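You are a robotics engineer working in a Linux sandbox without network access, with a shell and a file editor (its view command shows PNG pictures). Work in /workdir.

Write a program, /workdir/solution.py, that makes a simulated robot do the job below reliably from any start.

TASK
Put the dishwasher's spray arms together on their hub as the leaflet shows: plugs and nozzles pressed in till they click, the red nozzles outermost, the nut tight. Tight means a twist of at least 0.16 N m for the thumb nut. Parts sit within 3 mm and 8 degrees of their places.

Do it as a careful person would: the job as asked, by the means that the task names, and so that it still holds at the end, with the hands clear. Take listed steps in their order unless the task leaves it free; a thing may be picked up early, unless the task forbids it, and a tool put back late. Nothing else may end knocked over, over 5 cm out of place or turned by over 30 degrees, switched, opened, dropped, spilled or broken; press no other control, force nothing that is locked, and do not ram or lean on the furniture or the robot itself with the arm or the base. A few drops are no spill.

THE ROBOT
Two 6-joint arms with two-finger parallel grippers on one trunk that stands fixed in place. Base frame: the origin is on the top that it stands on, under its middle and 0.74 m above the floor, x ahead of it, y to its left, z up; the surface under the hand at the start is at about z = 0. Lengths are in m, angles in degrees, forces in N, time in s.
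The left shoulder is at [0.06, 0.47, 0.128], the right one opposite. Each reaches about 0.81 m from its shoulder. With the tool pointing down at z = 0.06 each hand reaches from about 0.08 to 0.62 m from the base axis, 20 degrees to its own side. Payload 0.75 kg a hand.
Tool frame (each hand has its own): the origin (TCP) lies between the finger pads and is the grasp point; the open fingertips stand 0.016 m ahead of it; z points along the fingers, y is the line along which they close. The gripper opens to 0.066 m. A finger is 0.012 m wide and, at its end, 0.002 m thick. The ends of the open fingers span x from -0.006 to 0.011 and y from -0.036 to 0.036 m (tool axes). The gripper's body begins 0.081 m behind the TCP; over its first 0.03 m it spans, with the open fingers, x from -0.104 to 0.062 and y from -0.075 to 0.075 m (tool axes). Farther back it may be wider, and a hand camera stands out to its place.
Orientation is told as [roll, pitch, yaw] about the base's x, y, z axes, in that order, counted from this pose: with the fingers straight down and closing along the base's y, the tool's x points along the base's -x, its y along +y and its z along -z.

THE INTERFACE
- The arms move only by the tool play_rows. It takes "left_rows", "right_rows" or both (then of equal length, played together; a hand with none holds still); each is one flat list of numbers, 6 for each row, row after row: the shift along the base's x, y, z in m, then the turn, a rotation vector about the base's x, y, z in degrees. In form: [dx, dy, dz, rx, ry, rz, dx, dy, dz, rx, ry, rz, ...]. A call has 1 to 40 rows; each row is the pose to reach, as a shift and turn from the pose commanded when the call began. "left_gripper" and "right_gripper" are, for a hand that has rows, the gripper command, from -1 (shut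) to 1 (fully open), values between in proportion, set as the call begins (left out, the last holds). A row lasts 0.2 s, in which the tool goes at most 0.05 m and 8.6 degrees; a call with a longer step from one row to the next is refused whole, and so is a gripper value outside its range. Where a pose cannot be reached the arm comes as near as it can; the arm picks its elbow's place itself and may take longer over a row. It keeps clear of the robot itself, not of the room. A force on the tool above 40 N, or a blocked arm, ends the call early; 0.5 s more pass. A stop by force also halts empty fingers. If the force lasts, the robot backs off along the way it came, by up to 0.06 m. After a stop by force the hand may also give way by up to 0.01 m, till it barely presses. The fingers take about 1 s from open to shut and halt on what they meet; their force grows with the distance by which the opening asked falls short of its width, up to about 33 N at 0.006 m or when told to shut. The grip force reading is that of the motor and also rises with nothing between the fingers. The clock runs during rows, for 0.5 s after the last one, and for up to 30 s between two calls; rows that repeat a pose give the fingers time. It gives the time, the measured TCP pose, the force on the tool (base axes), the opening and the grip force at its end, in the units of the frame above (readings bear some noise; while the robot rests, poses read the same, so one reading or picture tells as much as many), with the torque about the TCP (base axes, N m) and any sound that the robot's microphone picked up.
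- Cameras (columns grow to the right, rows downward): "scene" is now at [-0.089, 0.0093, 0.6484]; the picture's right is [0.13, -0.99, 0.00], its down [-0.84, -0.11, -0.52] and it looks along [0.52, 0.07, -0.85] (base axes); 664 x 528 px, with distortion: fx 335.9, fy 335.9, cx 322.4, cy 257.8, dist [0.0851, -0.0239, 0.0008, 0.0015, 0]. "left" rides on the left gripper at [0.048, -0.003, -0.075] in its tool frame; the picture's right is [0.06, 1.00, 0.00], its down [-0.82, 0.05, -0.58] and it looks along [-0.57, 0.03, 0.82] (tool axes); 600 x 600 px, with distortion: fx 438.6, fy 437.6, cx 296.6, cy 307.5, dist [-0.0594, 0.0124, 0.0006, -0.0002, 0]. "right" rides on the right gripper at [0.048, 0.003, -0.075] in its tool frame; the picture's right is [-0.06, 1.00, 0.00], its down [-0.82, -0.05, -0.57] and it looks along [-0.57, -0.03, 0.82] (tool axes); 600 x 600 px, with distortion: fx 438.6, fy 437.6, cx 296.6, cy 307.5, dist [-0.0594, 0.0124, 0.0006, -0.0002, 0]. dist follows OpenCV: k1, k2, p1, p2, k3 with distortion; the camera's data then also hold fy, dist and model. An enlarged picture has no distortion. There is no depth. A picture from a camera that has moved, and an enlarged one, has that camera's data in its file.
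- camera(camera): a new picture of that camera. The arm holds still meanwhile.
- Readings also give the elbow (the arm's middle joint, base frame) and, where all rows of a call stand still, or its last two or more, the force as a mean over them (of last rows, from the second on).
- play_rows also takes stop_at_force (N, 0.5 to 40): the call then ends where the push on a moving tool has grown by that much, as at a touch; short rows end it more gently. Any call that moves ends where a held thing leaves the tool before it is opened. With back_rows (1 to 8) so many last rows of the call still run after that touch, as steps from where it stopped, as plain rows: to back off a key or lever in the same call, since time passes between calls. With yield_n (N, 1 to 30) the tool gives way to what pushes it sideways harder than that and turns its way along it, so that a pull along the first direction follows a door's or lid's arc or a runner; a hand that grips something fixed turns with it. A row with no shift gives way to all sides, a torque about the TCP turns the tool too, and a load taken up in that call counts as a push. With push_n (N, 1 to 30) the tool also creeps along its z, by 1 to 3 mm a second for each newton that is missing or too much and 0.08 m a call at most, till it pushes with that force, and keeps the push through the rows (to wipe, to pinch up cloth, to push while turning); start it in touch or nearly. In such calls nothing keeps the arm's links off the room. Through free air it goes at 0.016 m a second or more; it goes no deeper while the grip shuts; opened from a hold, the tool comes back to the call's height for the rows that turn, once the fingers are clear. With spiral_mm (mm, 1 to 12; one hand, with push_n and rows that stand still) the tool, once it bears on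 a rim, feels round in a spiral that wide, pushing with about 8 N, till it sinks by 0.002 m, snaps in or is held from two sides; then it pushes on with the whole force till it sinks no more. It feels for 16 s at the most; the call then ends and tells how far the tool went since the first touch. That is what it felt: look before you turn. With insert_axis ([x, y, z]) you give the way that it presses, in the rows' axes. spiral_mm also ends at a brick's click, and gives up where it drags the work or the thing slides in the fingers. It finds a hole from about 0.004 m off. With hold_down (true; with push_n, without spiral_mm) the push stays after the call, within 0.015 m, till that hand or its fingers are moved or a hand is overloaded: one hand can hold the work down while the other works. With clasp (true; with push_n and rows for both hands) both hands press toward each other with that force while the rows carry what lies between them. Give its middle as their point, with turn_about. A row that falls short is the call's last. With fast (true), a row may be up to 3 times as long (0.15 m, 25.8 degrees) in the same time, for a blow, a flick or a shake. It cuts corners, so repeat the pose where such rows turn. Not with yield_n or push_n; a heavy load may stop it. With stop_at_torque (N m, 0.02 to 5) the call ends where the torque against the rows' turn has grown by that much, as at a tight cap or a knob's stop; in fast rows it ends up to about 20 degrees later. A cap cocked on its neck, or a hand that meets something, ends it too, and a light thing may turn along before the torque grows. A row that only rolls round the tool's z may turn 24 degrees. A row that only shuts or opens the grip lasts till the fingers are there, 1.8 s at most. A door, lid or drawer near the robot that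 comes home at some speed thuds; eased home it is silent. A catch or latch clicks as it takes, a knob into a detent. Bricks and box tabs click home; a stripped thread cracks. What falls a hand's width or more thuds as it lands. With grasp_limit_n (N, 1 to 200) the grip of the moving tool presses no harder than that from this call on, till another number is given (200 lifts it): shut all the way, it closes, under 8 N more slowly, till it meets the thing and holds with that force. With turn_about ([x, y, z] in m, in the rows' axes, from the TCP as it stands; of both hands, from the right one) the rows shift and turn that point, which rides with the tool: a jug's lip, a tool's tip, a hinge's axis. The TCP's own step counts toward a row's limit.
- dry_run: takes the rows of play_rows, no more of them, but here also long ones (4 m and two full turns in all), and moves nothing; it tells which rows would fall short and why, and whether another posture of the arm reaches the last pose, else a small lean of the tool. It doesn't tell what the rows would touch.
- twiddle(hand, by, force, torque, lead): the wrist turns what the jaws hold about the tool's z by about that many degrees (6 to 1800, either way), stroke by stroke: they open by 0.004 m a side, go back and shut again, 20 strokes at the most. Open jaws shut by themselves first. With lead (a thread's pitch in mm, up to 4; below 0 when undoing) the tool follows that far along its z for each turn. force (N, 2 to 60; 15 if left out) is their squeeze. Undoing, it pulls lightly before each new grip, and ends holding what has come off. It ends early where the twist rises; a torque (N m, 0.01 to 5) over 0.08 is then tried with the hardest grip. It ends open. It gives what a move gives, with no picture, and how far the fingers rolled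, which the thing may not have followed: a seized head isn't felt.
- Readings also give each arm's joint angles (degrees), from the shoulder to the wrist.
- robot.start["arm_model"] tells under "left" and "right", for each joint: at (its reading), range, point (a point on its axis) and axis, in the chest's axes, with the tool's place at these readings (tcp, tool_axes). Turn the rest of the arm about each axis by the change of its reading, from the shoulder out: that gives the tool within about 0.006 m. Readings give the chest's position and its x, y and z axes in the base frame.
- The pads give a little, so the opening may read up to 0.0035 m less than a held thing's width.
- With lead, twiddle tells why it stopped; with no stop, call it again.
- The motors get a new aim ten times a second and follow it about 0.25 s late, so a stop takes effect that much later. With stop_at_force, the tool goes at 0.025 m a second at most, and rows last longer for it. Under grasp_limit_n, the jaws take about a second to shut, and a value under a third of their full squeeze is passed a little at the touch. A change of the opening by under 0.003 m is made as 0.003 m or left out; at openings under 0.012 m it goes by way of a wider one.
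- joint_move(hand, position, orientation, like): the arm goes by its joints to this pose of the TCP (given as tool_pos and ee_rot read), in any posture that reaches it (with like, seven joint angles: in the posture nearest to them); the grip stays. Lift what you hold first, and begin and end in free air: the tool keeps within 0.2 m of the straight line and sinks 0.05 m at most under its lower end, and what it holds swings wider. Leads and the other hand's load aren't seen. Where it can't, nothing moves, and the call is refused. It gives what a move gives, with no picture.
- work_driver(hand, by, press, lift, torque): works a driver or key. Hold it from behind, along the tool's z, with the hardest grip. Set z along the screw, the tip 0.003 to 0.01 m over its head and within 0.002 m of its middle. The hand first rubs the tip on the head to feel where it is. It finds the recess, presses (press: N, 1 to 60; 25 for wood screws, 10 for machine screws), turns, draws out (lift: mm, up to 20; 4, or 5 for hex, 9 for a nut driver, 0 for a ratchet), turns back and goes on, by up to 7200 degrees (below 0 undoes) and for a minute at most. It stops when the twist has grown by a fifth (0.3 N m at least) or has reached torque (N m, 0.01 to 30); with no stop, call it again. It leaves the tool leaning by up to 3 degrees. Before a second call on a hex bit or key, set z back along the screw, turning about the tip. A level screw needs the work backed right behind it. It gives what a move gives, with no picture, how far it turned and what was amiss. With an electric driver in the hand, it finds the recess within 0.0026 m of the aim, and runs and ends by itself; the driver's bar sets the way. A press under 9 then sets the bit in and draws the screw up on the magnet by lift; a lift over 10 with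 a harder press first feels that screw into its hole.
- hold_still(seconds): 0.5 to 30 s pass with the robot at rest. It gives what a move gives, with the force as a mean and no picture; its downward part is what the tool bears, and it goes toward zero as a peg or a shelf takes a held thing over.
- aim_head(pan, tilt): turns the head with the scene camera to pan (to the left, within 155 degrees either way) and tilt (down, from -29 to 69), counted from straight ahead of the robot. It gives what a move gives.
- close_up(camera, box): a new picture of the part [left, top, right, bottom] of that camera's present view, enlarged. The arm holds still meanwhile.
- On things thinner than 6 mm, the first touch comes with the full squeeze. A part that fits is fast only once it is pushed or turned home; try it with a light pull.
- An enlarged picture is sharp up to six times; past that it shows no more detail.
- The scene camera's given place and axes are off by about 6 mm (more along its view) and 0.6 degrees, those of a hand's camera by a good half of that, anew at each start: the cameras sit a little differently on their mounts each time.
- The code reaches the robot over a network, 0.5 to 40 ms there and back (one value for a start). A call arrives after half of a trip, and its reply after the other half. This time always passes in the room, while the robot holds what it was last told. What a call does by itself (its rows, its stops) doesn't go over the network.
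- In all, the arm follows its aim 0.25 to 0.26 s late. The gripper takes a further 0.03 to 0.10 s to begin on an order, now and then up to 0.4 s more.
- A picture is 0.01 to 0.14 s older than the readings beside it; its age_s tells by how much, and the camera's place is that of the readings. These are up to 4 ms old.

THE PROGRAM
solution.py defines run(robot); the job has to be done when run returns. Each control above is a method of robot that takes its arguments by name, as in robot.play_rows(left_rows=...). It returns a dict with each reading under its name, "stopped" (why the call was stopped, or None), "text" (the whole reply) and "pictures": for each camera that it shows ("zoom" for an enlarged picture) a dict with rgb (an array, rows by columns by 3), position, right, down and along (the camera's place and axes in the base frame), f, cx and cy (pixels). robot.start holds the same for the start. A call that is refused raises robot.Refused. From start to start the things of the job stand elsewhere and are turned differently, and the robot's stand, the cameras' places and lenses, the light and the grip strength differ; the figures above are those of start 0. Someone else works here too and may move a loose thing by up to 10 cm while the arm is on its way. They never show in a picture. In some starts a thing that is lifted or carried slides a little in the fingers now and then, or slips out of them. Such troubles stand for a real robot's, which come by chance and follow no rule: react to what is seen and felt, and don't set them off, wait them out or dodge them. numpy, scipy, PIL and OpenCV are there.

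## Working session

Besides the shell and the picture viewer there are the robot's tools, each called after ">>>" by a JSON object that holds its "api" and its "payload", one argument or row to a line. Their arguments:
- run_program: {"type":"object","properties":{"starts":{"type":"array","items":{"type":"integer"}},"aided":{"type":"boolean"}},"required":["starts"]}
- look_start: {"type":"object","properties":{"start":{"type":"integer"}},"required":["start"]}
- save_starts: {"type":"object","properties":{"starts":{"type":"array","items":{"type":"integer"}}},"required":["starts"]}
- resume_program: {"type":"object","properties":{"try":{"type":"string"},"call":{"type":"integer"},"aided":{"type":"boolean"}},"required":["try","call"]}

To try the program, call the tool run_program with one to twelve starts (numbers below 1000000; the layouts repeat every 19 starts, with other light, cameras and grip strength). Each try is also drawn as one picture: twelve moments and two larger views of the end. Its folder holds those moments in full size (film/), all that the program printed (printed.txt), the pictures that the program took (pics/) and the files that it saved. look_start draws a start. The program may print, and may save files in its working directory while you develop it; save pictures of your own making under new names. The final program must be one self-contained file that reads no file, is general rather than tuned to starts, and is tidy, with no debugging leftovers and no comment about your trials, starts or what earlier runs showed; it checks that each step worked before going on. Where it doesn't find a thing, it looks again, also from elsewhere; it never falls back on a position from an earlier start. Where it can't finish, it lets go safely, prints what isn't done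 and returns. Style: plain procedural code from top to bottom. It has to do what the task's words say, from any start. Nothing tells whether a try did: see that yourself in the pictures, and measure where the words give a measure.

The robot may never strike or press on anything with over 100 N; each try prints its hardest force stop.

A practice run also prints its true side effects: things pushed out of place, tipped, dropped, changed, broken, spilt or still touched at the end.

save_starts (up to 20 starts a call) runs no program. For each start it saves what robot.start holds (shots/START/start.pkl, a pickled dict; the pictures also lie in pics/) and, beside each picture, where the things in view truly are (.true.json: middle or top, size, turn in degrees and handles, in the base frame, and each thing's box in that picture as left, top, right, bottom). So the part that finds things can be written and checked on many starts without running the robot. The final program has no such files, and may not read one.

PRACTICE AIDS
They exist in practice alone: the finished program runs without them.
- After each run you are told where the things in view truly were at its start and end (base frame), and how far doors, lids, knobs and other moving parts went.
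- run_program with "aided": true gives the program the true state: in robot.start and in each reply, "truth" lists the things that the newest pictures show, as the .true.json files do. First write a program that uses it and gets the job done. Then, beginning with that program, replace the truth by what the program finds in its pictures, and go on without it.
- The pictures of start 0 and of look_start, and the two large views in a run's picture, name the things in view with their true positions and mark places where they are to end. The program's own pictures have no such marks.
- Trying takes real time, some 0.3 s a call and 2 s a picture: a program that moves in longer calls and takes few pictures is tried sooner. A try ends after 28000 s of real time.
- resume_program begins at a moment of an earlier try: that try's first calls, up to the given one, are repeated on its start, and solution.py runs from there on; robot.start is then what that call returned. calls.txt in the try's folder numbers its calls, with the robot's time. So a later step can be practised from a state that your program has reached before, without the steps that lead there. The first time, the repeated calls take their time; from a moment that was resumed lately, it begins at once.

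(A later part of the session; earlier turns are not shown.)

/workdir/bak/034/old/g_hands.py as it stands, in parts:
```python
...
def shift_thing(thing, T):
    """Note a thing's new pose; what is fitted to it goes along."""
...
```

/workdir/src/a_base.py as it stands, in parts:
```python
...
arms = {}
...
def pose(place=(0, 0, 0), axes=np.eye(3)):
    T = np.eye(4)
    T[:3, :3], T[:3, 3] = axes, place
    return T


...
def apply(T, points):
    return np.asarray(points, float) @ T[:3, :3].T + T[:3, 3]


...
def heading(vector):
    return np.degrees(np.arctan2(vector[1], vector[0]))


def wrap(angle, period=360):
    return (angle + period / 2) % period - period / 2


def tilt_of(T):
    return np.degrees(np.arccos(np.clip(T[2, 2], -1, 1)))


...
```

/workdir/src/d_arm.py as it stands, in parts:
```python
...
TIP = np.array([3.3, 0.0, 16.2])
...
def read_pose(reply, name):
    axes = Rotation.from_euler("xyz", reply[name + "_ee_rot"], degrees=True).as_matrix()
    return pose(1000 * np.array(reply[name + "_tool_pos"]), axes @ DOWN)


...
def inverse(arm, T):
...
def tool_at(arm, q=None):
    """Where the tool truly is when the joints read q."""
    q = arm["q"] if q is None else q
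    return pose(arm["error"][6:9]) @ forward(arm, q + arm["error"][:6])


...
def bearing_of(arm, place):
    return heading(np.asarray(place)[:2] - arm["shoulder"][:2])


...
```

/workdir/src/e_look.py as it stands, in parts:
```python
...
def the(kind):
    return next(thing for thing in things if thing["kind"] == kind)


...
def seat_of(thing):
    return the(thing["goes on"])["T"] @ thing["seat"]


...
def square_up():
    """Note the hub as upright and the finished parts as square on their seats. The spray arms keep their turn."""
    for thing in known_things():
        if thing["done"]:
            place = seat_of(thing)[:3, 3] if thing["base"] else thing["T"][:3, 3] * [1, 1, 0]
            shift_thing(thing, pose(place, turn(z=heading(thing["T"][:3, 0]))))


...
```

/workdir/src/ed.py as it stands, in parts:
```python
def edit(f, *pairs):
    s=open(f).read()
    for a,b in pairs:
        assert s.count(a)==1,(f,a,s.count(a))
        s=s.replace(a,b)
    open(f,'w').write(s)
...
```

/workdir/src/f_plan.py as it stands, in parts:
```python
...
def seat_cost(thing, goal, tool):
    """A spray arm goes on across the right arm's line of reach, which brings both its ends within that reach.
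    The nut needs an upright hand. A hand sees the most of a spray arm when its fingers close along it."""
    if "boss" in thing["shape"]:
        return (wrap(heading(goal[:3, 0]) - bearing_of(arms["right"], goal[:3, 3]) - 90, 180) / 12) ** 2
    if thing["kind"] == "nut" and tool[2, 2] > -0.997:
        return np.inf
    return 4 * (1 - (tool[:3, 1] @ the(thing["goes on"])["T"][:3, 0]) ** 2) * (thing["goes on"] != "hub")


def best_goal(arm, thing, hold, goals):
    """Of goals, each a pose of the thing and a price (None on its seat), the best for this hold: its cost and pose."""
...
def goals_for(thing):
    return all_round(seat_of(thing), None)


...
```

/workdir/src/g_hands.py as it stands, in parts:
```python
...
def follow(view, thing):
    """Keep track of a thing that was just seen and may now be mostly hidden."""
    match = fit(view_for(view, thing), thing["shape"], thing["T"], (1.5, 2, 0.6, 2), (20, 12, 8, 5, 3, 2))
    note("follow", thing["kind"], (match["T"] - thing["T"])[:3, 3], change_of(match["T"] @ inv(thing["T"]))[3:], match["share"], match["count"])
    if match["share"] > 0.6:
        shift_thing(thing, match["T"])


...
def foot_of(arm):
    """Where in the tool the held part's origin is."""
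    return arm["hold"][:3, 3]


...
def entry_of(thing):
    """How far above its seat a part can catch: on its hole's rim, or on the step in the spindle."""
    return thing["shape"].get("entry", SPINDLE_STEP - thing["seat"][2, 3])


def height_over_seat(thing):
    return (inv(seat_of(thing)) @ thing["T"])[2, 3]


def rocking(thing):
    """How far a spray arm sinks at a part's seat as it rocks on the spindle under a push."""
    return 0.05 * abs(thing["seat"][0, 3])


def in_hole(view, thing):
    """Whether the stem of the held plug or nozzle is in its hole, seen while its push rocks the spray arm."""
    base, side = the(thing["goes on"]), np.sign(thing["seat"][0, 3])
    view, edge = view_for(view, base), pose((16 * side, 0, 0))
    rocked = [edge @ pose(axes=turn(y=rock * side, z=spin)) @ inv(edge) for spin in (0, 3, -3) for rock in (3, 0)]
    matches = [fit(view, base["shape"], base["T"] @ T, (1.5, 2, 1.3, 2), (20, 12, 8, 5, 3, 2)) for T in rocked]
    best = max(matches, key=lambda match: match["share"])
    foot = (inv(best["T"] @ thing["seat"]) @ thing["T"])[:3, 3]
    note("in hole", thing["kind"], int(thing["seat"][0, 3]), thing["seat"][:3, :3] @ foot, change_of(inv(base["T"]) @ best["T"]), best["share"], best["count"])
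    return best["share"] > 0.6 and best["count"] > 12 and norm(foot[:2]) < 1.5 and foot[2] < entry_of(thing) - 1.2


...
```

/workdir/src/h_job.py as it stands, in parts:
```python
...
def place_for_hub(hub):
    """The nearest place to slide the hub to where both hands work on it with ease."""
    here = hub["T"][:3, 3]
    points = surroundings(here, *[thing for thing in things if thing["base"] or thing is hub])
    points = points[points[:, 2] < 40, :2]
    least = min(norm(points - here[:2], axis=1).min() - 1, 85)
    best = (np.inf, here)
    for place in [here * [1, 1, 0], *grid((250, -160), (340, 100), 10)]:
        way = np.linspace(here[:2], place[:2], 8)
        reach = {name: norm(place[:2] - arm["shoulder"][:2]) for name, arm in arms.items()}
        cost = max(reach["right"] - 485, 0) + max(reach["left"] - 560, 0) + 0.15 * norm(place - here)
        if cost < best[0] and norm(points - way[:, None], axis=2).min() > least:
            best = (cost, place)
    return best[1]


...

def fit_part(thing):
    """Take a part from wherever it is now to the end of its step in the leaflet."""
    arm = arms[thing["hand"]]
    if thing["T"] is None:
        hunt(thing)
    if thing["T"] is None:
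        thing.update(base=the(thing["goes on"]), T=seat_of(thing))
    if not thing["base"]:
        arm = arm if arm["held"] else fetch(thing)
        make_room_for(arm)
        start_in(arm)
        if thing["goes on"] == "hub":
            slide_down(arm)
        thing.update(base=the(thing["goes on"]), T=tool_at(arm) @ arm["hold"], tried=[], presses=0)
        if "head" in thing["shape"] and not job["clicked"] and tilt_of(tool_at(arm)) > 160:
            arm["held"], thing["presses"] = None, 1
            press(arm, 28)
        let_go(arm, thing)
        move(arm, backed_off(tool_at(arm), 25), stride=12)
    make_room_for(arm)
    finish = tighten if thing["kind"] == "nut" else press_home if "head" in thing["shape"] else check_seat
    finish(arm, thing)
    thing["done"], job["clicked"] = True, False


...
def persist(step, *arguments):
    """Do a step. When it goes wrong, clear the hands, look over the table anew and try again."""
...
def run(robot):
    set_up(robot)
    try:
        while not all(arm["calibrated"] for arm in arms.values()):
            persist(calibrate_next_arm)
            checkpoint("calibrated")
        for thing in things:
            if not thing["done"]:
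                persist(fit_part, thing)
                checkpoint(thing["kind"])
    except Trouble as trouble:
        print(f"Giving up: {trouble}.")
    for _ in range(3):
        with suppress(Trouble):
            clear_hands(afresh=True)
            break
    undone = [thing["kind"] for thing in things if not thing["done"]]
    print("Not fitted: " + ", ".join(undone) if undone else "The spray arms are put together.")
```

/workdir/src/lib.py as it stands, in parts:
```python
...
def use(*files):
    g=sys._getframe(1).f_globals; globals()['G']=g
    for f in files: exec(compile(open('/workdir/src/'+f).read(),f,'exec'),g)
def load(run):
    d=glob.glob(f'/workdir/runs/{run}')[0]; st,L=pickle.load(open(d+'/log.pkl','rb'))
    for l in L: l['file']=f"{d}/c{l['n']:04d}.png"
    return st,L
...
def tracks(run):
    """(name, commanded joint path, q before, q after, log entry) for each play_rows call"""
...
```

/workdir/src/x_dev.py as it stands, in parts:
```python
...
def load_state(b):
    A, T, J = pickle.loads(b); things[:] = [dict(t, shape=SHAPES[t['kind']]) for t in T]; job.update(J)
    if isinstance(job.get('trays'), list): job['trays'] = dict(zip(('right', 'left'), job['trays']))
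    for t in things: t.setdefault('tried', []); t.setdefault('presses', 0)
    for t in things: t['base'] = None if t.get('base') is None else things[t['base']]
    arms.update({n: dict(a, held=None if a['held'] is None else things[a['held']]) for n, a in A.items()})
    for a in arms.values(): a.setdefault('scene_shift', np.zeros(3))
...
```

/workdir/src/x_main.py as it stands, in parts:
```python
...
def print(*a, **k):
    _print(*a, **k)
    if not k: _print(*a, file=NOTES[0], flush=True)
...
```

```bash
cd /workdir/src; cat > t41.py <<'E'
"""foot path during dips of nozzles, in the frame of the seat as lined up"""
import sys,glob,re; sys.path.insert(0,'/workdir/src')
from lib import *
use('a_base.py','b_shapes.py','c_see.py','d_arm.py','e_look.py','f_plan.py','g_hands.py','h_job.py','x_dev.py')
lean_only='-l' in sys.argv
for d in sorted(sum([glob.glob(f'/workdir/runs/{r}*') for r in sys.argv[1:] if r[0]!='-'],[])):
    st,L=load(d.split('/')[-1]); N={l['n']:l for l in L}
    for line in open(d+'/notes.txt'):
        m=re.match(r'\s*\[(\d+)\] in hole (.*?) (-?\d+) \[(.*?)\] \[(.*?)\] (\S+) (\d+)',line)
        if not m: continue
        n=int(m[1]); load_state(N[n]['state']); arm=arms[N[n]['kw']['camera']]; t=arm['held']; base=the(t['goes on'])
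        lean=180-tilt_of(tool_at(arm))
        if lean_only and lean<30: continue
        F=inv(pose(seat_of(t)[:3,3],base['T'][:3,:3])); out=[]
        for k in (n-3,n-2,n-1):
            while 'left_tool_pos' not in N[k]['reply']: k-=1
            q=inverse(arm,read_pose(N[k]['reply'],arm['name'])); out.append(apply(F@tool_at(arm,q),foot_of(arm)).round(1))
        T=F@tool_at(arm); ch=np.array(m[5].split(),float)
        print(d[-11:],n,m[3],'lean %.0f'%lean,'from %.0f'%heading(-T[:3,2]),'tilt',(T@arm['hold'])[:2,2].round(2),*out,'| foot',np.array(m[4].split(),float).round(1),'roll %.1f rock %.1f spin %.1f'%tuple(ch[3:]),m[6],m[7])
E
python3 t41.py -l 034 029 | sed 's/  */ /g'
```

```text
/029_start1 551 -119 lean 44 from -75 tilt [-0. 0.02] [-0.7 -0.4 15.2] [-0.1 1. 3.3] [-0.2 1.3 0.5] | foot [-0. -0.1 6.4] roll 0.1 rock -3.1 spin -0.7 0.89 33
029_start12 562 -120 lean 44 from -79 tilt [-0. 0.02] [-0.5 0.2 13.4] [-0.2 0.9 3. ] [-0.3 1.1 1.1] | foot [-0.1 -0.1 7.1] roll -0.4 rock -3.5 spin -0.6 0.93 27
029_start13 547 -120 lean 45 from -78 tilt [-0.01 0.01] [ 0. -0.1 15.1] [-0.1 0.3 3.8] [-0.1 0.4 1.6] | foot [-0. 0. 6.6] roll 0.0 rock -3.0 spin -0.4 0.88 38
029_start14 616 -120 lean 43 from -90 tilt [0.01 0.01] [ 0.2 -0.3 12.1] [0.8 1.1 1.8] [ 0.8 1.3 -0.8] | foot [0.3 0.2 5.7] roll -0.3 rock -3.4 spin -0.5 0.91 77
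029_start15 564 -120 lean 54 from -48 tilt [-0.01 0. ] [ 0.4 0.6 14.8] [0.1 1.7 4.2] [0.1 1.7 3.5] | foot [ 1.5 -4.1 9.4] roll -0.3 rock -3.3 spin -3.0 0.76 16
029_start15 575 -120 lean 54 from -47 tilt [-0.02 0. ] [-0.2 0.4 14. ] [-0.8 1.2 3.6] [-0.6 1.4 2.9] | foot [-0.8 -0.8 4.2] roll 0.0 rock -0.4 spin -0.6 0.55 17
029_start15 591 -120 lean 57 from -48 tilt [-0.03 0. ] [-0.3 0.1 14.9] [-0.4 0.6 2.8] [-0.5 1.1 1.7] | foot [-0.8 0.3 6.7] roll -0.1 rock -1.5 spin -0.2 0.65 22
029_start16 524 -120 lean 43 from -94 tilt [-0.01 0.01] [-0.5 0. 14.5] [0.2 0.4 2. ] [ 0.5 0.3 -0.1] | foot [0.1 0. 5.9] roll -0.1 rock -3.2 spin -0.1 0.89 89
029_start18 549 -120 lean 52 from -51 tilt [0. 0.] [ 0.2 -0.7 16.7] [0.2 1. 8.3] [0.2 1.6 8.2] | foot [ 1.6 -3. 8.2] roll 0.6 rock 0.2 spin -1.3 0.88 15
029_start18 582 -120 lean 44 from -91 tilt [-0.01 0.02] [ 0.5 -0.4 14.1] [-0.4 0.2 1.4] [-0.4 0.7 -1.3] | foot [-0.1 0. 5.2] roll 0.0 rock -3.4 spin -0.3 0.94 88
/029_start5 615 -120 lean 44 from -90 tilt [0.01 0.02] [ 0.3 -0.1 13.8] [0.1 0.4 2.7] [0.1 0.4 0.5] | foot [ 0.2 -0.1 6.5] roll 0.5 rock -3.4 spin -0.4 0.88 69
/029_start7 602 -120 lean 44 from -90 tilt [-0.02 0. ] [ 0.1 0. 14.6] [0.7 1.7 2.7] [0.6 3. 2.2] | foot [ 0.9 -2.3 8.2] roll 0.7 rock -3.0 spin -2.6 0.89 82
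/029_start7 612 -120 lean 44 from -90 tilt [0.01 0.02] [-0.4 -0.1 14.6] [-0.9 0.1 1.9] [-0.9 0.7 -0.4] | foot [0.3 0.1 4.9] roll 0.7 rock -3.0 spin -0.5 0.9 78
/029_start9 573 -120 lean 55 from -81 tilt [-0. -0.01] [-0.5 0.2 15.8] [-0.6 1.3 4.3] [-0.6 2.7 4.3] | foot [-0.2 -2. 9.6] roll 0.5 rock -3.1 spin -2.4 0.88 46
/029_start9 613 -119 lean 45 from -75 tilt [-0. 0.01] [ 0.1 -0.1 13.6] [-0.5 0.9 3.6] [-0.7 1.4 2.9] | foot [ 0.7 10.3 6.2] roll 1.9 rock -2.3 spin 4.1 0.74 17
/029_start9 636 -119 lean 44 from -76 tilt [0. 0.01] [-0.3 -0.3 14.1] [-0.6 0.7 4.7] [-0.8 1.8 4.3] | foot [ 1.6 -0.2 11.3] roll 0.0 rock -3.7 spin -1.1 0.95 19
/029_start9 650 -119 lean 44 from -76 tilt [-0.01 0.01] [-0.3 -0. 14. ] [-0.8 0.6 2.2] [-0.6 0.5 -0.3] | foot [ 0. -0.1 7. ] roll -0.2 rock -3.6 spin -0.5 0.92 24
034_start19 597 -120 lean 44 from -63 tilt [-0.01 0.02] [ 0.3 -0.2 14.4] [0.3 0.9 3.1] [0.6 0.9 0.9] | foot [-0.9 2.9 6.6] roll 0.4 rock -3.0 spin 0.9 0.56 10
034_start19 606 -120 lean 44 from -63 tilt [-0. 0.02] [ 0.6 0.3 15.5] [0.4 2.1 5.6] [0.5 2.3 5.1] | foot [ 1.5 -3.7 12. ] roll 0.3 rock -3.5 spin -2.6 0.92 11
034_start19 617 -120 lean 50 from -62 tilt [-0.01 0.02] [ 0.2 -0. 15.7] [-0.3 0.7 3. ] [-0.3 0.9 1.6] | foot [ 0.3 -0.9 10.1] roll -0.3 rock -4.0 spin -0.4 1.0 15
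034_start19 626 -120 lean 53 from -63 tilt [-0.01 0.02] [ 0.4 -0.7 14.6] [ 0.5 -0.1 3.5] [0.5 0.4 2. ] | foot [-0.3 0.6 3.5] roll 0.3 rock -0.6 spin 0.2 0.83 10
034_start19 637 -120 lean 53 from -63 tilt [-0.02 0.02] [ 0.5 -0.5 13.8] [ 0.4 -0.1 3.1] [ 0.6 -0.3 0.6] | foot [-0.6 0.8 2.9] roll 0.5 rock -0.8 spin 0.3 0.83 10
034_start19 647 -119 lean 53 from -62 tilt [-0. 0.02] [ 0. -0.5 14.7] [ 0.2 -0.1 2.4] [0.3 0.3 0.2] | foot [-0.7 0.8 2.4] roll 0.4 rock -0.8 spin 0.2 1.0 12
034_start19 656 -119 lean 53 from -63 tilt [-0.01 0.01] [ 0.3 0.3 14.9] [0.6 1. 4.5] [0.6 1.7 3.8] | foot [ 0.8 -3.5 3.9] roll -0.6 rock -0.2 spin -2.1 0.58 7
034_start19 706 -119 lean 44 from -62 tilt [-0. 0.03] [-0.3 -0.1 14. ] [-0.9 -0.3 2.5] [-0.7 0.3 0.4] | foot [-0.9 -0.2 7.4] roll 0.2 rock -3.5 spin -0.2 1.0 13
034_start21 574 -119 lean 44 from 121 tilt [ 0. -0.02] [-0. -0. 14.3] [ 0.6 -0.4 1.2] [ 0.8 -0.2 -2. ] | foot [ 0.2 -0.2 4.8] roll 0.6 rock -3.5 spin 0.2 0.93 151
034_start22 569 -120 lean 44 from -77 tilt [-0. 0.02] [ 0. -0.5 14.1] [-0.3 0.3 2.6] [-0.3 0.5 -0.7] | foot [0.6 0.1 3.7] roll -1.7 rock -1.7 spin -0.1 0.77 55
034_start23 616 -120 lean 45 from -75 tilt [0.02 0. ] [ 0.5 -0.2 14.8] [0.4 2.4 6.7] [0.3 2.9 6.4] | foot [ 2.6 0.5 11.6] roll -0.7 rock -1.6 spin -0.7 0.68 17
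034_start23 644 -120 lean 45 from -75 tilt [ 0. -0.01] [-0.2 -0.3 14. ] [-0.6 1. 7.2] [-0.7 1.3 7. ] | foot [ 3.1 -0.8 15. ] roll 0.2 rock -3.8 spin -1.6 0.64 14
034_start23 677 -120 lean 45 from -75 tilt [-0. -0.01] [ 0. -0.1 13.8] [-0.4 2.1 10.5] [-0.2 3.5 10.7] | foot [ 1.6 0. 15.3] roll 0.3 rock -2.7 spin -2.5 0.75 12
034_start23 703 -120 lean 44 from -74 tilt [ 0.01 -0. ] [-0.1 0.5 13.7] [-0.3 1.8 5.9] [-0.3 2.4 5.3] | foot [-0.3 1.8 5.2] roll 0.6 rock 0.1 spin -1.4 0.71 10
034_start23 729 -120 lean 45 from -76 tilt [ 0. -0.01] [-0.4 -0.4 14. ] [-0.7 1. 5.8] [-0.7 1.2 5.3] | foot [ 1.6 -0.6 15.9] roll 0.5 rock -4.4 spin -0.9 0.67 14
034_start23 748 -120 lean 44 from -75 tilt [-0. 0.02] [-0.3 0. 14.4] [-0.7 0.5 2.7] [-0.6 2. 2.1] | foot [-0.6 1.1 5.6] roll 0.4 rock -0.8 spin -1.1 0.82 14
034_start25 571 -120 lean 44 from -90 tilt [-0.01 0.02] [ 0. -0.4 14.5] [ 0.2 -0.4 2.2] [-0. -0.5 -0.1] | foot [0.1 0.1 5.8] roll 0.2 rock -3.2 spin 0.5 0.94 103
034_start27 584 -120 lean 45 from -90 tilt [0. 0.01] [-0.1 0.4 14.1] [-0. 0.8 5. ] [-0.1 1.5 4.5] | foot [-0. -2.8 10.6] roll -0.4 rock -2.9 spin -2.0 0.93 121
034_start27 594 -120 lean 45 from -90 tilt [0. 0.01] [-0.2 0.2 13.3] [-0.1 1. 4.6] [-0. 1.5 3.8] | foot [ 0.5 -2.8 10.5] roll -0.4 rock -3.2 spin -1.9 0.92 120
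034_start27 606 -120 lean 45 from -91 tilt [-0. 0.01] [-0.3 -0.1 13.7] [-0. 1.1 4.6] [0. 1.6 4.2] | foot [ 0.7 -3.3 10.6] roll -0.2 rock -3.1 spin -2.0 0.93 128
034_start27 619 -120 lean 44 from -91 tilt [-0.01 0.02] [-0.3 -0.2 13.8] [-0.6 0.6 3. ] [-0.6 0.7 0.1] | foot [ 0.2 -0.1 6.5] roll -0.4 rock -3.2 spin -0.3 0.92 110
034_start29 580 -120 lean 53 from 116 tilt [-0. -0.01] [-0.6 -0.1 14.1] [-0.2 -1.5 2.9] [-0.2 -0.8 -1. ] | foot [-0.2 0.4 5.9] roll -0.2 rock -3.6 spin 0.8 0.91 144
034_start30 611 -120 lean 45 from -88 tilt [-0. 0.02] [-0.3 0.1 14.4] [0.5 1. 3.2] [0.3 1. 0.7] | foot [ 0. -0.1 6.4] roll 0.0 rock -3.1 spin -0.7 0.88 92
034_start34 527 -119 lean 44 from -62 tilt [-0.01 0.02] [ 0.3 0.1 13.3] [0. 0.9 1.9] [ 0.1 1.3 -0.4] | foot [-2.5 0.4 3. ] roll -0.1 rock -1.0 spin -0.6 0.73 11
034_start34 537 -120 lean 44 from -62 tilt [-0.01 0.01] [ 0.2 0.4 12.9] [0. 1.2 2.4] [ 0.4 1.4 -1. ] | foot [-0.5 0.1 5.2] roll -0.1 rock -2.0 spin -0.4 0.86 12
034_start34 549 -120 lean 44 from -62 tilt [0. 0.01] [-0.4 -0.4 14.1] [-0.6 0.9 2.4] [-0.5 2. -0.2] | foot [-2.5 0.5 2.4] roll -0.3 rock -0.8 spin -0.7 0.75 12
034_start34 567 -120 lean 45 from -62 tilt [-0.01 0.02] [-0.5 0.4 15. ] [-0.1 1. 1.5] [-0.4 1.6 -0.8] | foot [-0.6 -0.1 7. ] roll -0.5 rock -3.7 spin -0.8 0.92 12
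034_start34 578 -120 lean 47 from -62 tilt [0. 0.02] [ 0.2 -0.4 16.8] [0. 1.3 2.6] [-0. 2.7 0.8] | foot [ 0.4 -0.2 7.3] roll -0.7 rock -3.3 spin -1.2 0.92 12
034_start34 594 -120 lean 50 from -62 tilt [-0. 0.01] [-0.3 0.2 14.5] [-0. 1.5 3.6] [-0.1 2.5 2.3] | foot [ 1.3 -1.4 7.7] roll -0.2 rock -2.9 spin -1.3 1.0 13
034_start34 606 -120 lean 55 from -62 tilt [-0.01 0. ] [ 0.3 0.2 15.5] [0.4 1.6 4.5] [0.1 2.6 3.6] | foot [-0.6 1.2 3.6] roll 0.4 rock 0.0 spin 0.0 0.62 10
034_start34 647 -120 lean 43 from -59 tilt [-0.01 0.02] [-0.1 0. 14.5] [-0.6 0.4 1.6] [-0.4 1.4 -0.8] | foot [-2.7 0.3 2.1] roll -0.4 rock -0.8 spin -0.7 0.81 13
034_start34 656 -120 lean 43 from -59 tilt [-0.01 0.01] [-0.6 -0.1 13.6] [-0.6 0.8 2.7] [-0.3 0.8 -0.5] | foot [-1.1 1. 7.1] roll 4.2 rock -3.6 spin -0.0 0.93 14
034_start36 544 -120 lean 43 from -75 tilt [-0.01 0.02] [ 0.6 0.2 14.2] [0.2 1.4 2.3] [ 0.4 2. -0.3] | foot [-0. -0. 6.] roll -0.5 rock -3.4 spin -0.8 0.93 38
034_start37 561 -119 lean 43 from -87 tilt [-0.01 0.02] [-0.3 -0.5 14.9] [0.3 0.5 2. ] [ 0.4 0.7 -0.9] | foot [0.4 0.3 4.7] roll -0.2 rock -3.1 spin -0.3 0.93 66
```

```bash
cd /workdir/src; python3 t41.py 034 029 > /tmp/t41.txt; python3 - <<'E'
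import re,numpy as np
rows=[]
for l in open('/tmp/t41.txt'):
    a=[np.array(x.split(),float) for x in re.findall(r'\[(.*?)\]',l)]; w=l.split()
    x=int(w[2]); lean=int(w[4]); cnt=int(w[-1]); sh=float(w[-2])
    rows.append((abs(x),lean,a[1],a[2],a[3],a[4],sh,cnt,l))
for X in (48,84,118,120):
    R=[r for r in rows if abs(r[0]-X)<1.5-(X>100) *0 and (X!=118 or r[0]<119) and (X!=120 or r[0]>=119) and r[1]<30]
    ok=[r for r in R if np.hypot(*r[5][:2])<1.5 and r[5][2]<8.9+(X==118)*.8]; bad=[r for r in R if not any(r is o for o in ok)]
    z=np.array([r[4][2] for r in ok]); print(X,len(ok),len(bad),'z ok',np.percentile(z,[0,10,50,90,97,100]).round(1),'bad',[r[4][2] for r in bad],'count min',min(r[7] for r in R))
    print('   drift',np.mean([(r[3]-r[2])[:2] for r in ok],0).round(2),np.std([(r[3]-r[2])[:2] for r in ok],0).round(2))
    for r in bad: print('    ',re.sub(' +',' ',r[-1]).strip())
E
```

```text
48 46 0 z ok [2.5 4.  5.  5.7 6.2 6.6] bad [] count min 104
   drift [0.12 0.22] [0.37 0.52]
84 45 15 z ok [1.4 2.1 3.1 4.  4.3 4.6] bad [np.float64(6.8), np.float64(6.5), np.float64(6.5), np.float64(5.0), np.float64(4.8), np.float64(5.5), np.float64(6.3), np.float64(5.8), np.float64(6.2), np.float64(6.1), np.float64(6.0), np.float64(6.1), np.float64(5.5), np.float64(6.1), np.float64(5.7)] count min 123
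   drift [0.13 0.27] [0.53 0.52]
     029_start12 458 -84 lean 1 from 156 tilt [-0.01 0.01] [ 0.3 -0.3 13.3] [0.4 0.2 7.3] [0.5 0.8 6.8] | foot [ 1.1 -5.7 10.2] roll 0.4 rock -3.0 spin -4.2 0.87 133
     029_start12 467 -84 lean 1 from -98 tilt [-0. 0.01] [-0.6 -0.3 12.3] [-0.8 0.7 7.1] [-0.7 1.7 6.5] | foot [ 0.5 -2.6 10.1] roll 0.0 rock -2.7 spin -3.0 0.91 157
     029_start12 476 -84 lean 2 from -122 tilt [-0.01 0.01] [-0. 0.2 13.2] [-0.4 -0.1 6.9] [-0.4 0.3 6.5] | foot [ 0.7 -4.6 10.2] roll -0.1 rock -2.8 spin -3.2 0.89 142
     029_start15 425 83 lean 11 from -86 tilt [-0.01 0. ] [ 0. -0.5 12.5] [-0.3 0.2 5.4] [-0.2 0.5 5. ] | foot [-0.2 -2.1 9. ] roll 0.5 rock 3.2 spin 1.6 0.95 172
     029_start15 434 84 lean 15 from -87 tilt [0. 0.01] [ 0.1 -0.3 12.9] [0.5 0.6 5.6] [1.1 0.9 4.8] | foot [0.1 2.7 8.9] roll 0.1 rock 3.3 spin -0.1 0.91 178
     029_start15 444 84 lean 9 from -87 tilt [-0. 0.] [-0.2 -0.2 13.1] [0.6 0.8 5.9] [0.4 1.7 5.5] | foot [-0.7 -2.2 9.4] roll 0.5 rock 3.3 spin 2.3 0.94 168
     /029_start5 525 -84 lean 1 from -104 tilt [ 0. -0.] [-0.5 0.6 12.6] [-1. 1.9 6.8] [-1.1 2.7 6.3] | foot [-0.4 1.4 10.2] roll 0.3 rock -3.1 spin -1.0 0.88 191
     /029_start7 465 83 lean 3 from 25 tilt [0.01 0.02] [-0.2 -0.2 13.2] [-0.6 0.5 6.1] [-0.5 1.1 5.8] | foot [-0.5 -2.4 9.8] roll -0.3 rock 2.9 spin 2.4 0.93 167
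     034_start23 509 -83 lean 0 from -82 tilt [0. 0.] [-0.1 0.2 14.6] [-0. 1.1 6.5] [-0.1 1.5 6.2] | foot [ 0.3 -7.9 10.2] roll -0.2 rock -3.4 spin -5.9 0.91 145
     034_start25 459 -84 lean 1 from 38 tilt [0. 0.01] [ 0.3 0. 14.2] [ 0. -0.4 6.3] [-0.1 -0.3 6.1] | foot [ 0.2 -3.7 10.4] roll 0.6 rock -3.0 spin -2.2 0.88 159
     034_start25 470 -84 lean 1 from -73 tilt [0. 0.01] [-0.2 0.2 14.5] [-0.5 0.4 6.2] [-0.4 0.7 6. ] | foot [ 0.6 5.2 10.4] roll 0.1 rock -3.3 spin 2.1 0.91 194
     034_start29 461 84 lean 1 from 11 tilt [-0. -0.01] [-0.5 -0.1 11.9] [-0.4 0.1 6.3] [-0.4 -0.3 6.1] | foot [-0.8 -3. 10. ] roll 0.4 rock 3.1 spin 1.0 0.86 159
     034_start29 471 83 lean 4 from -61 tilt [0.01 0.01] [-0.5 -0.5 13.3] [-0.6 -0.4 5.9] [-0.5 -0.8 5.5] | foot [-1. 2.5 10. ] roll 0.6 rock 1.8 spin -1.6 0.87 146
     034_start30 490 -84 lean 1 from -111 tilt [ 0. -0.] [ 0.5 0.2 13.3] [0.4 0.5 6.8] [0.5 1.8 6.1] | foot [ 0.8 6.1 10.1] roll -0.5 rock -3.2 spin 2.5 0.88 192
     034_start30 501 -84 lean 2 from 88 tilt [-0. 0.01] [-0.2 -0.1 15.6] [-0.4 0. 6.9] [-0.5 0.4 5.7] | foot [ 0.2 -0.2 8.9] roll -0.2 rock -2.6 spin -0.2 0.91 177
118 46 0 z ok [-3.3 -2.3 -1.   1.7  2.7  2.9] bad [] count min 82
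   drift [ 0.1  -0.66] [0.35 0.66]
120 23 18 z ok [-0.8 -0.2  1.1  2.   2.6  2.7] bad [np.float64(2.3), np.float64(2.2), np.float64(3.4), np.float64(2.4), np.float64(2.8), np.float64(2.1), np.float64(2.3), np.float64(3.3), np.float64(3.3), np.float64(3.1), np.float64(3.0), np.float64(2.5), np.float64(4.1), np.float64(3.9), np.float64(3.8), np.float64(3.6), np.float64(1.7), np.float64(1.7)] count min 80
   drift [0.23 0.17] [0.47 0.66]
     /029_start1 498 120 lean 3 from 141 tilt [-0. 0.01] [ 0.2 -0.8 13.1] [ 0.2 -0.3 4.4] [-0. -0.6 2.3] | foot [ 0.2 -1.5 8.2] roll -0.2 rock 3.2 spin 0.6 0.89 114
     /029_start1 510 120 lean 3 from 108 tilt [0. 0.01] [ 0.7 -0. 12.6] [0.3 0.1 3.2] [0.5 0.2 2.2] | foot [-0.6 7.8 8.8] roll -0.3 rock 3.6 spin -3.3 0.9 155
     029_start12 519 120 lean 3 from 73 tilt [0.01 0.02] [ 0.4 0.2 13.3] [0.5 0.8 3.6] [0.5 1.4 3.4] | foot [-0.6 -2.1 7.8] roll 0.6 rock 2.8 spin 1.9 0.79 80
     029_start14 550 120 lean 1 from 86 tilt [0. 0.01] [ 0.5 0.4 13.5] [0.6 1.6 3.7] [0.6 2.5 2.4] | foot [ 0.5 -4.1 9. ] roll -0.0 rock 3.4 spin 3.3 0.96 124
     029_start14 562 120 lean 1 from -142 tilt [-0. 0.01] [ 0.2 0.3 14.4] [-0.1 0.5 3.5] [0.1 1.1 2.8] | foot [-0.4 -2.3 8.9] roll 0.2 rock 3.2 spin 1.6 0.96 129
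     029_start15 514 120 lean 11 from -82 tilt [0. 0.01] [ 0.2 0.2 14.1] [-0.5 0.4 3. ] [-0.2 1.1 2.1] | foot [-0.3 -1.6 8.8] roll 0.3 rock 3.6 spin 1.5 0.95 138
     029_start15 525 119 lean 11 from -83 tilt [-0. 0.01] [ 0.1 -0.5 13.5] [-0.4 -0.2 3.2] [-0.2 0. 2.3] | foot [-0.8 2.2 9.2] roll -0.0 rock 3.5 spin -0.3 0.96 157
     029_start17 492 120 lean 2 from 118 tilt [-0. 0.02] [ 0.3 0. 14.1] [-0.4 0.2 3.7] [-0.4 0.5 3.3] | foot [-0.2 -6.1 9.5] roll 0.7 rock 3.2 spin 3.2 0.95 124
     029_start17 501 119 lean 1 from 118 tilt [0. 0.01] [-0.2 -0.2 13.3] [-0.1 -0.3 3.7] [0.2 0.7 3.3] | foot [-0.3 -1.9 9.4] roll 0.3 rock 3.3 spin 1.5 0.94 138
     /029_start7 536 119 lean 3 from 35 tilt [0.01 0.01] [-0.4 -0.4 11.7] [-0.2 -0.3 3.8] [-0.3 -0.2 3.1] | foot [-0.6 -1.7 8.7] roll -0.1 rock 2.8 spin 0.8 0.89 124
     /029_start7 547 120 lean 2 from 3 tilt [0.01 0. ] [-0.7 -0.1 13.9] [-0.2 0.3 3.4] [-0.2 1.3 3. ] | foot [-0.8 -3.3 9.7] roll -0.3 rock 3.4 spin 2.0 0.92 122
     034_start19 538 120 lean 11 from -82 tilt [0.01 0.01] [ 0. -0.2 12.6] [0.1 1.8 3.4] [0.1 2.7 2.5] | foot [-0.2 -2.2 8.5] roll -0.6 rock 3.1 spin 2.3 0.77 108
     034_start21 529 120 lean 0 from 82 tilt [ 0. -0.01] [ 0.5 -0.1 14.1] [ 0.3 -0.7 4.6] [ 0.1 -0.7 4.1] | foot [-0.3 3.6 10.1] roll -0.7 rock 3.2 spin -1.9 0.91 92
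     034_start30 529 119 lean 2 from 107 tilt [0. 0.01] [ 0.1 0.2 12. ] [0.8 0.7 4.7] [0.6 0.8 3.9] | foot [ 0.2 -7. 9.1] roll -0.1 rock 3.0 spin 3.8 0.95 118
     034_start30 538 119 lean 2 from -129 tilt [-0. 0.01] [ 0.4 -0.6 12.9] [ 0. -0.3 4.2] [-0. -0.1 3.8] | foot [-0.5 4.6 9.4] roll 0.0 rock 3.2 spin -2.0 0.94 157
     034_start30 549 119 lean 1 from 8 tilt [0.01 0.01] [-0. 0.2 12.7] [-0. 0.7 4.6] [-0. 1.1 3.6] | foot [-0.5 -2.6 9.2] roll 0.1 rock 3.0 spin 1.9 0.94 132
     034_start37 488 120 lean 3 from 112 tilt [0. 0.02] [ 0.1 0. 13.8] [0.4 0.2 2.5] [0.3 0.7 1.7] | foot [0.2 3.9 8.5] roll -0.3 rock 3.3 spin -1.5 0.86 118
     034_start37 497 120 lean 4 from 81 tilt [0.01 0.02] [ 0.1 0. 13.2] [-0. 1.2 2.4] [-0. 2.9 1.7] | foot [-0.1 -1.6 8.3] roll -0.3 rock 3.3 spin 2.1 0.83 96
```

```bash
cd /workdir/src; cat > t42.py <<'E'
"""cost by yaw at the seat for leaning holds"""
import sys,glob,re; sys.path.insert(0,'/workdir/src')
from lib import *
use('a_base.py','b_shapes.py','c_see.py','d_arm.py','e_look.py','f_plan.py','g_hands.py','h_job.py','x_dev.py')
for d in sorted(sum([glob.glob(f'/workdir/runs/{r}*') for r in sys.argv[1:] if r[0]!='-'],[])):
    st,L=load(d.split('/')[-1]); N={l['n']:l for l in L}
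    for line in open(d+'/notes.txt'):
        m=re.match(r'\s*\[(\d+)\] in hole (.*?) (-?\d+) \[(.*?)\] \[(.*?)\] (\S+) (\d+)',line)
        if not m: continue
        n=int(m[1]); load_state(N[n]['state']); arm=arms[N[n]['kw']['camera']]; t=arm['held']; base=the(t['goes on'])
        if 180-tilt_of(tool_at(arm))<30: continue
        square_up(); out=[]
        for goal,_ in goals_for(t):
            c=best_goal(arm,t,arm['hold'],[(goal,None)])[0]; T=goal@inv(arm['hold'])
            if c<30: out.append((round(heading(-(inv(base['T'])@T)[:3,2])),round(c,1)))
        print(d[-11:],the('hub')['T'][:2,3].round(),'arm-bearing %.0f'%wrap(heading(base['T'][:3,0])-bearing_of(arm,base['T'][:3,3])),' '.join('%d:%.1f'%o for o in sorted(out)))
        break
E
python3 t42.py 034 029
```

```text
/029_start1 [269. -40.] arm-bearing -100 -75:7.4 -60:14.5 -45:24.2
029_start12 [286. -43.] arm-bearing -105 -78:4.7 -48:15.1
029_start13 [260. -38.] arm-bearing -96 -78:5.3 -63:7.9 -48:17.1
029_start14 [274. -41.] arm-bearing -86 -105:26.9 -90:6.6 -60:13.6 -45:25.4
029_start15 [250.   6.] arm-bearing -93 
029_start16 [281. -38.] arm-bearing -92 -94:4.5 -79:5.8 -64:8.3 -49:15.0
029_start18 [273. -39.] arm-bearing -87 -96:9.8 -51:26.2
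/029_start5 [276. -35.] arm-bearing -93 -90:8.3 -75:8.2 -60:15.1 -45:28.9
/029_start7 [268. -32.] arm-bearing -89 -90:6.5 -60:12.7 -45:23.0
/029_start9 [261. -38.] arm-bearing -98 -81:12.1
034_start19 [257. -15.] arm-bearing -92 -63:7.9 -48:20.9
034_start21 [277. -39.] arm-bearing 79 -180:8.0 -165:8.0 45:20.4 60:11.6 75:6.2 105:5.7 120:4.8 135:6.0 150:6.7 165:7.0
034_start22 [278. -32.] arm-bearing -96 -92:20.3 -77:5.6 -62:8.3 -47:18.4
034_start23 [271. -29.] arm-bearing -100 -75:7.5 -60:14.8 -45:26.9
034_start25 [283. -41.] arm-bearing -93 -90:8.1 -60:16.7
034_start27 [282. -38.] arm-bearing -90 -90:6.9 -60:14.1 -45:27.1
034_start29 [259. -54.] arm-bearing 88 55:25.3 100:9.5 115:8.5 130:8.7 145:9.2 160:10.0 175:9.9
034_start30 [271. -28.] arm-bearing -91 -87:5.7 -72:6.4 -57:12.5 -42:25.3
034_start34 [244.  -2.] arm-bearing -91 -62:8.4 -47:14.9
034_start36 [271. -32.] arm-bearing -96 -90:21.6 -75:8.9 -60:16.8
034_start37 [273. -35.] arm-bearing -93 -87:4.9 -57:12.3 -42:20.7
```

```bash
cd /workdir/src; python3 - <<'E'
import re,numpy as np
np.set_printoptions(precision=2,suppress=True)
R=[]
for l in open('/tmp/t41.txt'):
    a=[np.array(x.split(),float) for x in re.findall(r'\[(.*?)\]',l)]; w=l.split()
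    x=int(w[2]); lean=int(w[4])
    if lean>30 or abs(x)<60 or abs(x) in (117,118): continue
    s=np.sign(x); ok=np.hypot(*a[4][:2])<1.5 and a[4][2]<8.9
    R.append([ok,s*a[1][0],abs(a[1][0]),a[1][1],abs(a[1][1]),a[1][2],s*(a[2]-a[1])[0],(a[2]-a[1])[1],s*a[0][0]*57,a[0][1]*57,s*a[4][0]])
R=np.array(R,float); print('out |x| y |y| z drift_out drift_y tilt_out tilt_y foot_out')
for k in (1,0): m=R[:,0]==k; print(k,m.sum(),R[m,1:].mean(0),R[m,1:].std(0))
E
grep -h "follow narrow" ../runs/034_start30/notes.txt | sed -n 8,40p | cut -c1-100
```

```text
out |x| y |y| z drift_out drift_y tilt_out tilt_y foot_out
1 68 [ 0.    0.28 -0.15  0.31 13.63  0.28  0.23  0.18  0.65  0.08] [0.34 0.19 0.35 0.22 0.91 0.46 0.57 0.37 0.63 0.24]
0 33 [ 0.05  0.28 -0.08  0.25 13.31  0.03  0.45  0.16  0.48 -0.37] [0.34 0.2  0.31 0.19 0.84 0.36 0.52 0.29 0.42 0.39]
    [316] follow narrow arm [ 0.14 -0.32 -0.22] [-0.1  -0.19  0.01] 0.85 119
    [349] follow narrow arm [0.01 0.48 0.12] [ 0.06  0.18 -0.05] 0.82 115
    [394] follow narrow arm [ 0.04  0.08 -0.57] [ 0.24 -0.38  0.  ] 0.86 144
    [423] follow narrow arm [-0.35 -0.55  0.4 ] [ 0.56 -0.2  -0.16] 0.88 140
    [425] follow narrow arm [ 0.3   0.31 -0.16] [0.16 0.06 0.01] 0.88 138
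    [452] follow narrow arm [-0.04  0.21 -0.12] [-0.01  0.06 -0.15] 0.91 194
    [487] follow narrow arm [-0.04 -0.01 -0.05] [ 0.17  0.02 -0.  ] 0.88 192
    [498] follow narrow arm [-0.06  0.07  0.06] [ 0.1  -0.02 -0.04] 0.87 190
    [526] follow narrow arm [0.24 0.35 0.25] [-0.08 -0.06 -0.31] 0.94 160
    [535] follow narrow arm [0.21 0.3  0.11] [-0.1   0.17 -0.06] 0.93 156
    [546] follow narrow arm [0.64 0.08 0.43] [-0.15 -0.17 -0.25] 0.91 157
    [558] follow narrow arm [-0.05  0.16  0.48] [ 0.02  0.18 -0.17] 0.9 155
    [608] follow narrow arm [-0.23  0.09 -0.46] [-0.18  0.1   0.21] 0.82 94
```

```bash
cd /workdir/src; cat > t43.py <<'E'
import sys; sys.path.insert(0,'/workdir/src')
from lib import *
use('a_base.py','b_shapes.py','c_see.py','d_arm.py','e_look.py','f_plan.py','g_hands.py','h_job.py','x_dev.py')
st,L=load(sys.argv[1]); a,b=map(int,sys.argv[2:4])
load_state([l for l in L if l['state'] and l['n']<=b][-1]['state']); arm=arms['right']
for n,Q,q0,q1,l,A in tracks(sys.argv[1]):
    if a<=l['n']<=b and n=='right': print(l['n'],len(Q),'cmd',Q[-1].round(1),'q',q1.round(1),'tip',apply(tool_at(arm,q1),TIP).round(1),l['reply']['right_contact_force'],l['reply']['right_width'])
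print(the('nut')['T'][:3,3])
E
python3 t43.py 034_start27 296 313; python3 v.py 034_start27 297 306
```

```text
296 15 cmd [-61.7  26.6  64.8  -1.1  87.7 159.6] q [-61.7  27.3  65.1  -1.   87.8 159.4] tip [285.8 -36.1 138.4] [-2.8, -4.4, -0.7] 0.0458
298 6 cmd [-61.7  25.5  65.2  -1.1  87.2 159.4] q [-61.7  26.7  65.8  -1.   87.  159.5] tip [286.  -36.  139.4] [5.5, 8.8, 1.9] 0.0458
299 2 cmd [-61.7  25.5  65.2  -1.1  87.2 159.4] q [-61.7  26.7  65.7  -1.1  87.1 159.5] tip [285.3 -35.6 139.8] [0.2, -0.3, -0.3] 0.0325
300 6 cmd [-61.7  26.4  65.5  -1.2  87.1 159.6] q [-61.8  26.8  65.7  -1.   87.1 159.5] tip [285.3 -35.5 139.7] [-1.1, -1.9, 3.5] 0.0325
301 6 cmd [-61.7  26.4  65.5  -1.2  87.1  49.6] q [-61.7  26.9  65.6  -1.1  87.4  50.2] tip [283.7 -41.8 139. ] [-3.4, -6.4, 0.6] 0.0325
302 6 cmd [-61.7  26.4  65.5  -1.2  87.1 -60.4] q [-61.7  26.9  65.6  -1.2  87.4 -59.8] tip [278.6 -37.9 138.6] [-2.4, -5.1, 0.4] 0.0325
303 6 cmd [ -61.7   26.4   65.5   -1.2   87.1 -160.6] q [ -61.7   26.9   65.6   -1.2   87.1 -160. ] tip [283.3 -34.2 138.4] [-1.1, -2.8, 3.3] 0.0325
304 2 cmd [ -61.7   26.4   65.5   -1.2   87.1 -160.6] q [ -61.7   27.    65.6   -1.1   87.2 -160.6] tip [283.7 -34.5 138.2] [-0.9, -0.5, 1.7] 0.0458
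305 15 cmd [-61.7  26.4  65.5  -1.2  87.1 160. ] q [-61.7  27.   65.8  -1.1  87.1 159.4] tip [285.3 -36.  137.1] [-1.3, -3.5, 0.1] 0.0458
307 6 cmd [-61.7  25.5  65.4  -1.1  87.1 159.5] q [-61.7  26.6  65.8  -0.9  86.9 159.5] tip [286.2 -35.8 140.2] [2.7, 3.9, 1.0] 0.0458
308 6 cmd [-61.7  25.4  65.4  -1.1  87.1 159.5] q [-61.7  26.6  65.8  -0.9  86.9 159.5] tip [286.1 -35.9 140.3] [0.1, -0.8, -1.6] 0.0458
309 6 cmd [-61.7  25.5  65.4  -1.1  87.  159.5] q [-61.7  26.7  65.5  -1.   87.3 159.5] tip [285.5 -36.1 140.4] [-0.9, -1.7, -1.6] 0.0458
310 6 cmd [-61.7  25.5  65.1  -1.1  87.3 159.5] q [-61.7  26.8  65.5  -1.   87.4 159.5] tip [285.7 -36.1 140.6] [-0.3, -0.8, -1.2] 0.0458
311 6 cmd [-61.7  25.6  65.3  -1.1  87.1 159.6] q [-61.7  26.7  65.3  -1.   87.5 159.5] tip [285.6 -36.1 141.6] [-3.0, -6.2, -3.9] 0.0458
312 6 cmd [-61.7  25.5  65.5  -1.1  87.  159.5] q [-61.7  26.7  65.5  -1.   87.3 159.5] tip [285.7 -35.9 140.8] [-1.2, -1.9, -1.9] 0.0458
313 6 cmd [-61.7  25.5  65.2  -1.1  87.2 159.5] q [-61.7  26.6  65.2  -1.   87.7 159.4] tip [285.5 -36.1 143.2] [-2.2, -6.3, -2.4] 0.0458
[283.13 -38.07 135.7 ]
```

View /tmp/a.png

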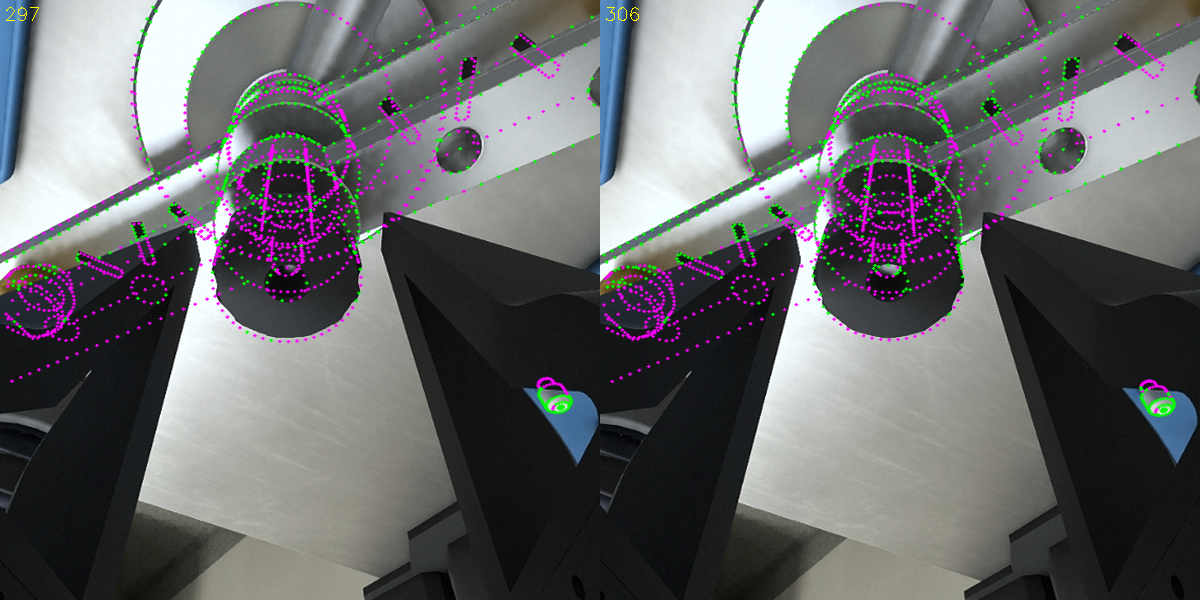

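```bash
cd /workdir/src; cat ed.py; cat > /tmp/e.py <<'E'
import sys; sys.path.insert(0,'/workdir/src')
from ed import edit
edit('h_job.py',
("""    \"\"\"The nearest place to slide the hub to where both hands work on it with ease.\"\"\"""",
 """    \"\"\"The nearest place to slide the hub to where both hands work on it with ease, well clear of the robot's post.\"\"\""""),
("""        cost = max(reach["right"] - 485, 0) + max(reach["left"] - 560, 0) + 0.15 * norm(place - here)
""","""        cost = max(reach["right"] - 485, 0) + max(reach["left"] - 560, 0) + max(245 - place[0], 0) + 0.15 * norm(place - here)
"""),
("""def fit_part(thing):
""","""def choose_end(thing):
    \"\"\"Of two like parts, the first goes to the end nearer the robot's post. The second may lie on its side
    and then needs the room at the far end for a leaning hand.\"\"\"
    for twin in things:
        if twin["kind"] == thing["kind"] and not twin["done"] and twin["seat"][0, 3] == -thing["seat"][0, 3] != 0:
            if norm(seat_of(twin)[:2, 3]) < norm(seat_of(thing)[:2, 3]):
                thing["seat"], twin["seat"] = twin["seat"], thing["seat"]


def fit_part(thing):
"""),
("""            if not thing["done"]:
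                persist(fit_part, thing)
""","""            if not thing["done"]:
                choose_end(thing)
                persist(fit_part, thing)
"""))
edit('f_plan.py',
("""    The nut needs an upright hand. A hand sees the most of a spray arm when its fingers close along it.\"\"\"""",
 """    The nut needs an upright hand. A hand sees the most of a spray arm when its fingers close along it
    and do not point away from the hub.\"\"\""""),
("""    return 4 * (1 - (tool[:3, 1] @ the(thing["goes on"])["T"][:3, 0]) ** 2) * (thing["goes on"] != "hub")
""","""    if thing["goes on"] == "hub":
        return 0
    along = the(thing["goes on"])["T"][:3, 0] @ tool[:3, :3]
    return 4 * (1 - along[1] ** 2) + 15 * max(along[2] * np.sign(thing["seat"][0, 3]), 0)
"""))
edit('g_hands.py',
("""    if match["share"] > 0.6:
        shift_thing(thing, match["T"])
""","""    if match["share"] > 0.6 and match["count"] > 25:
        shift_thing(thing, match["T"])
"""),
("""    \"\"\"Whether the stem of the held plug or nozzle is in its hole, seen while its push rocks the spray arm.\"\"\"""",
 """    \"\"\"Whether the stem of the held plug or nozzle is in its hole, seen while its push rocks the spray arm.
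    A glimpse of that arm is enough if the part has sunk deeper than rocking alone would let it.\"\"\""""),
("""    return best["share"] > 0.6 and best["count"] > 12 and norm(foot[:2]) < 1.5 and foot[2] < entry_of(thing) - 1.2
""","""    if best["count"] > 25:
        return best["share"] > 0.6 and norm(foot[:2]) < 1.5 and foot[2] < entry_of(thing) - 1.2
    return best["share"] > 0.6 and norm(foot[:2]) < 3 and height_over_seat(thing) < entry_of(thing) - rocking(thing) - 3
"""))
E
python3 /tmp/e.py; grep -n "def dip" -A5 g_hands.py
```

```text
def edit(f, *pairs):
    s=open(f).read()
    for a,b in pairs:
        assert s.count(a)==1,(f,a,s.count(a))
        s=s.replace(a,b)
    open(f,'w').write(s)
def cut(f,a,b,new):
    s=open(f).read(); i=s.index(a); j=s.index(b,i) if b else len(s)
    open(f,'w').write(s[:i]+new+s[j:])
62:def dipped(arm, q, depth, point):
63-    """The joints with the shoulder alone turned, so far that this point of the tool sinks by depth."""
64-    return q - np.eye(6)[1] * depth / jacobian(arm, q, point)[2, 1]
65-
66-
67-def miss_of(arm, goal, point, gap=0):
--
130:def dip(arm, depth, push, point=TIP):
131-    """Sink by the shoulder alone, so that friction keeps the other joints where they were lined up."""
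132-    depths = np.linspace(0, depth, int(depth / 2.5) + 2)[1:]
133-    return bear_down(arm, [dipped(arm, arm["q"], depth, point) for depth in depths], push)
134-
135-
```

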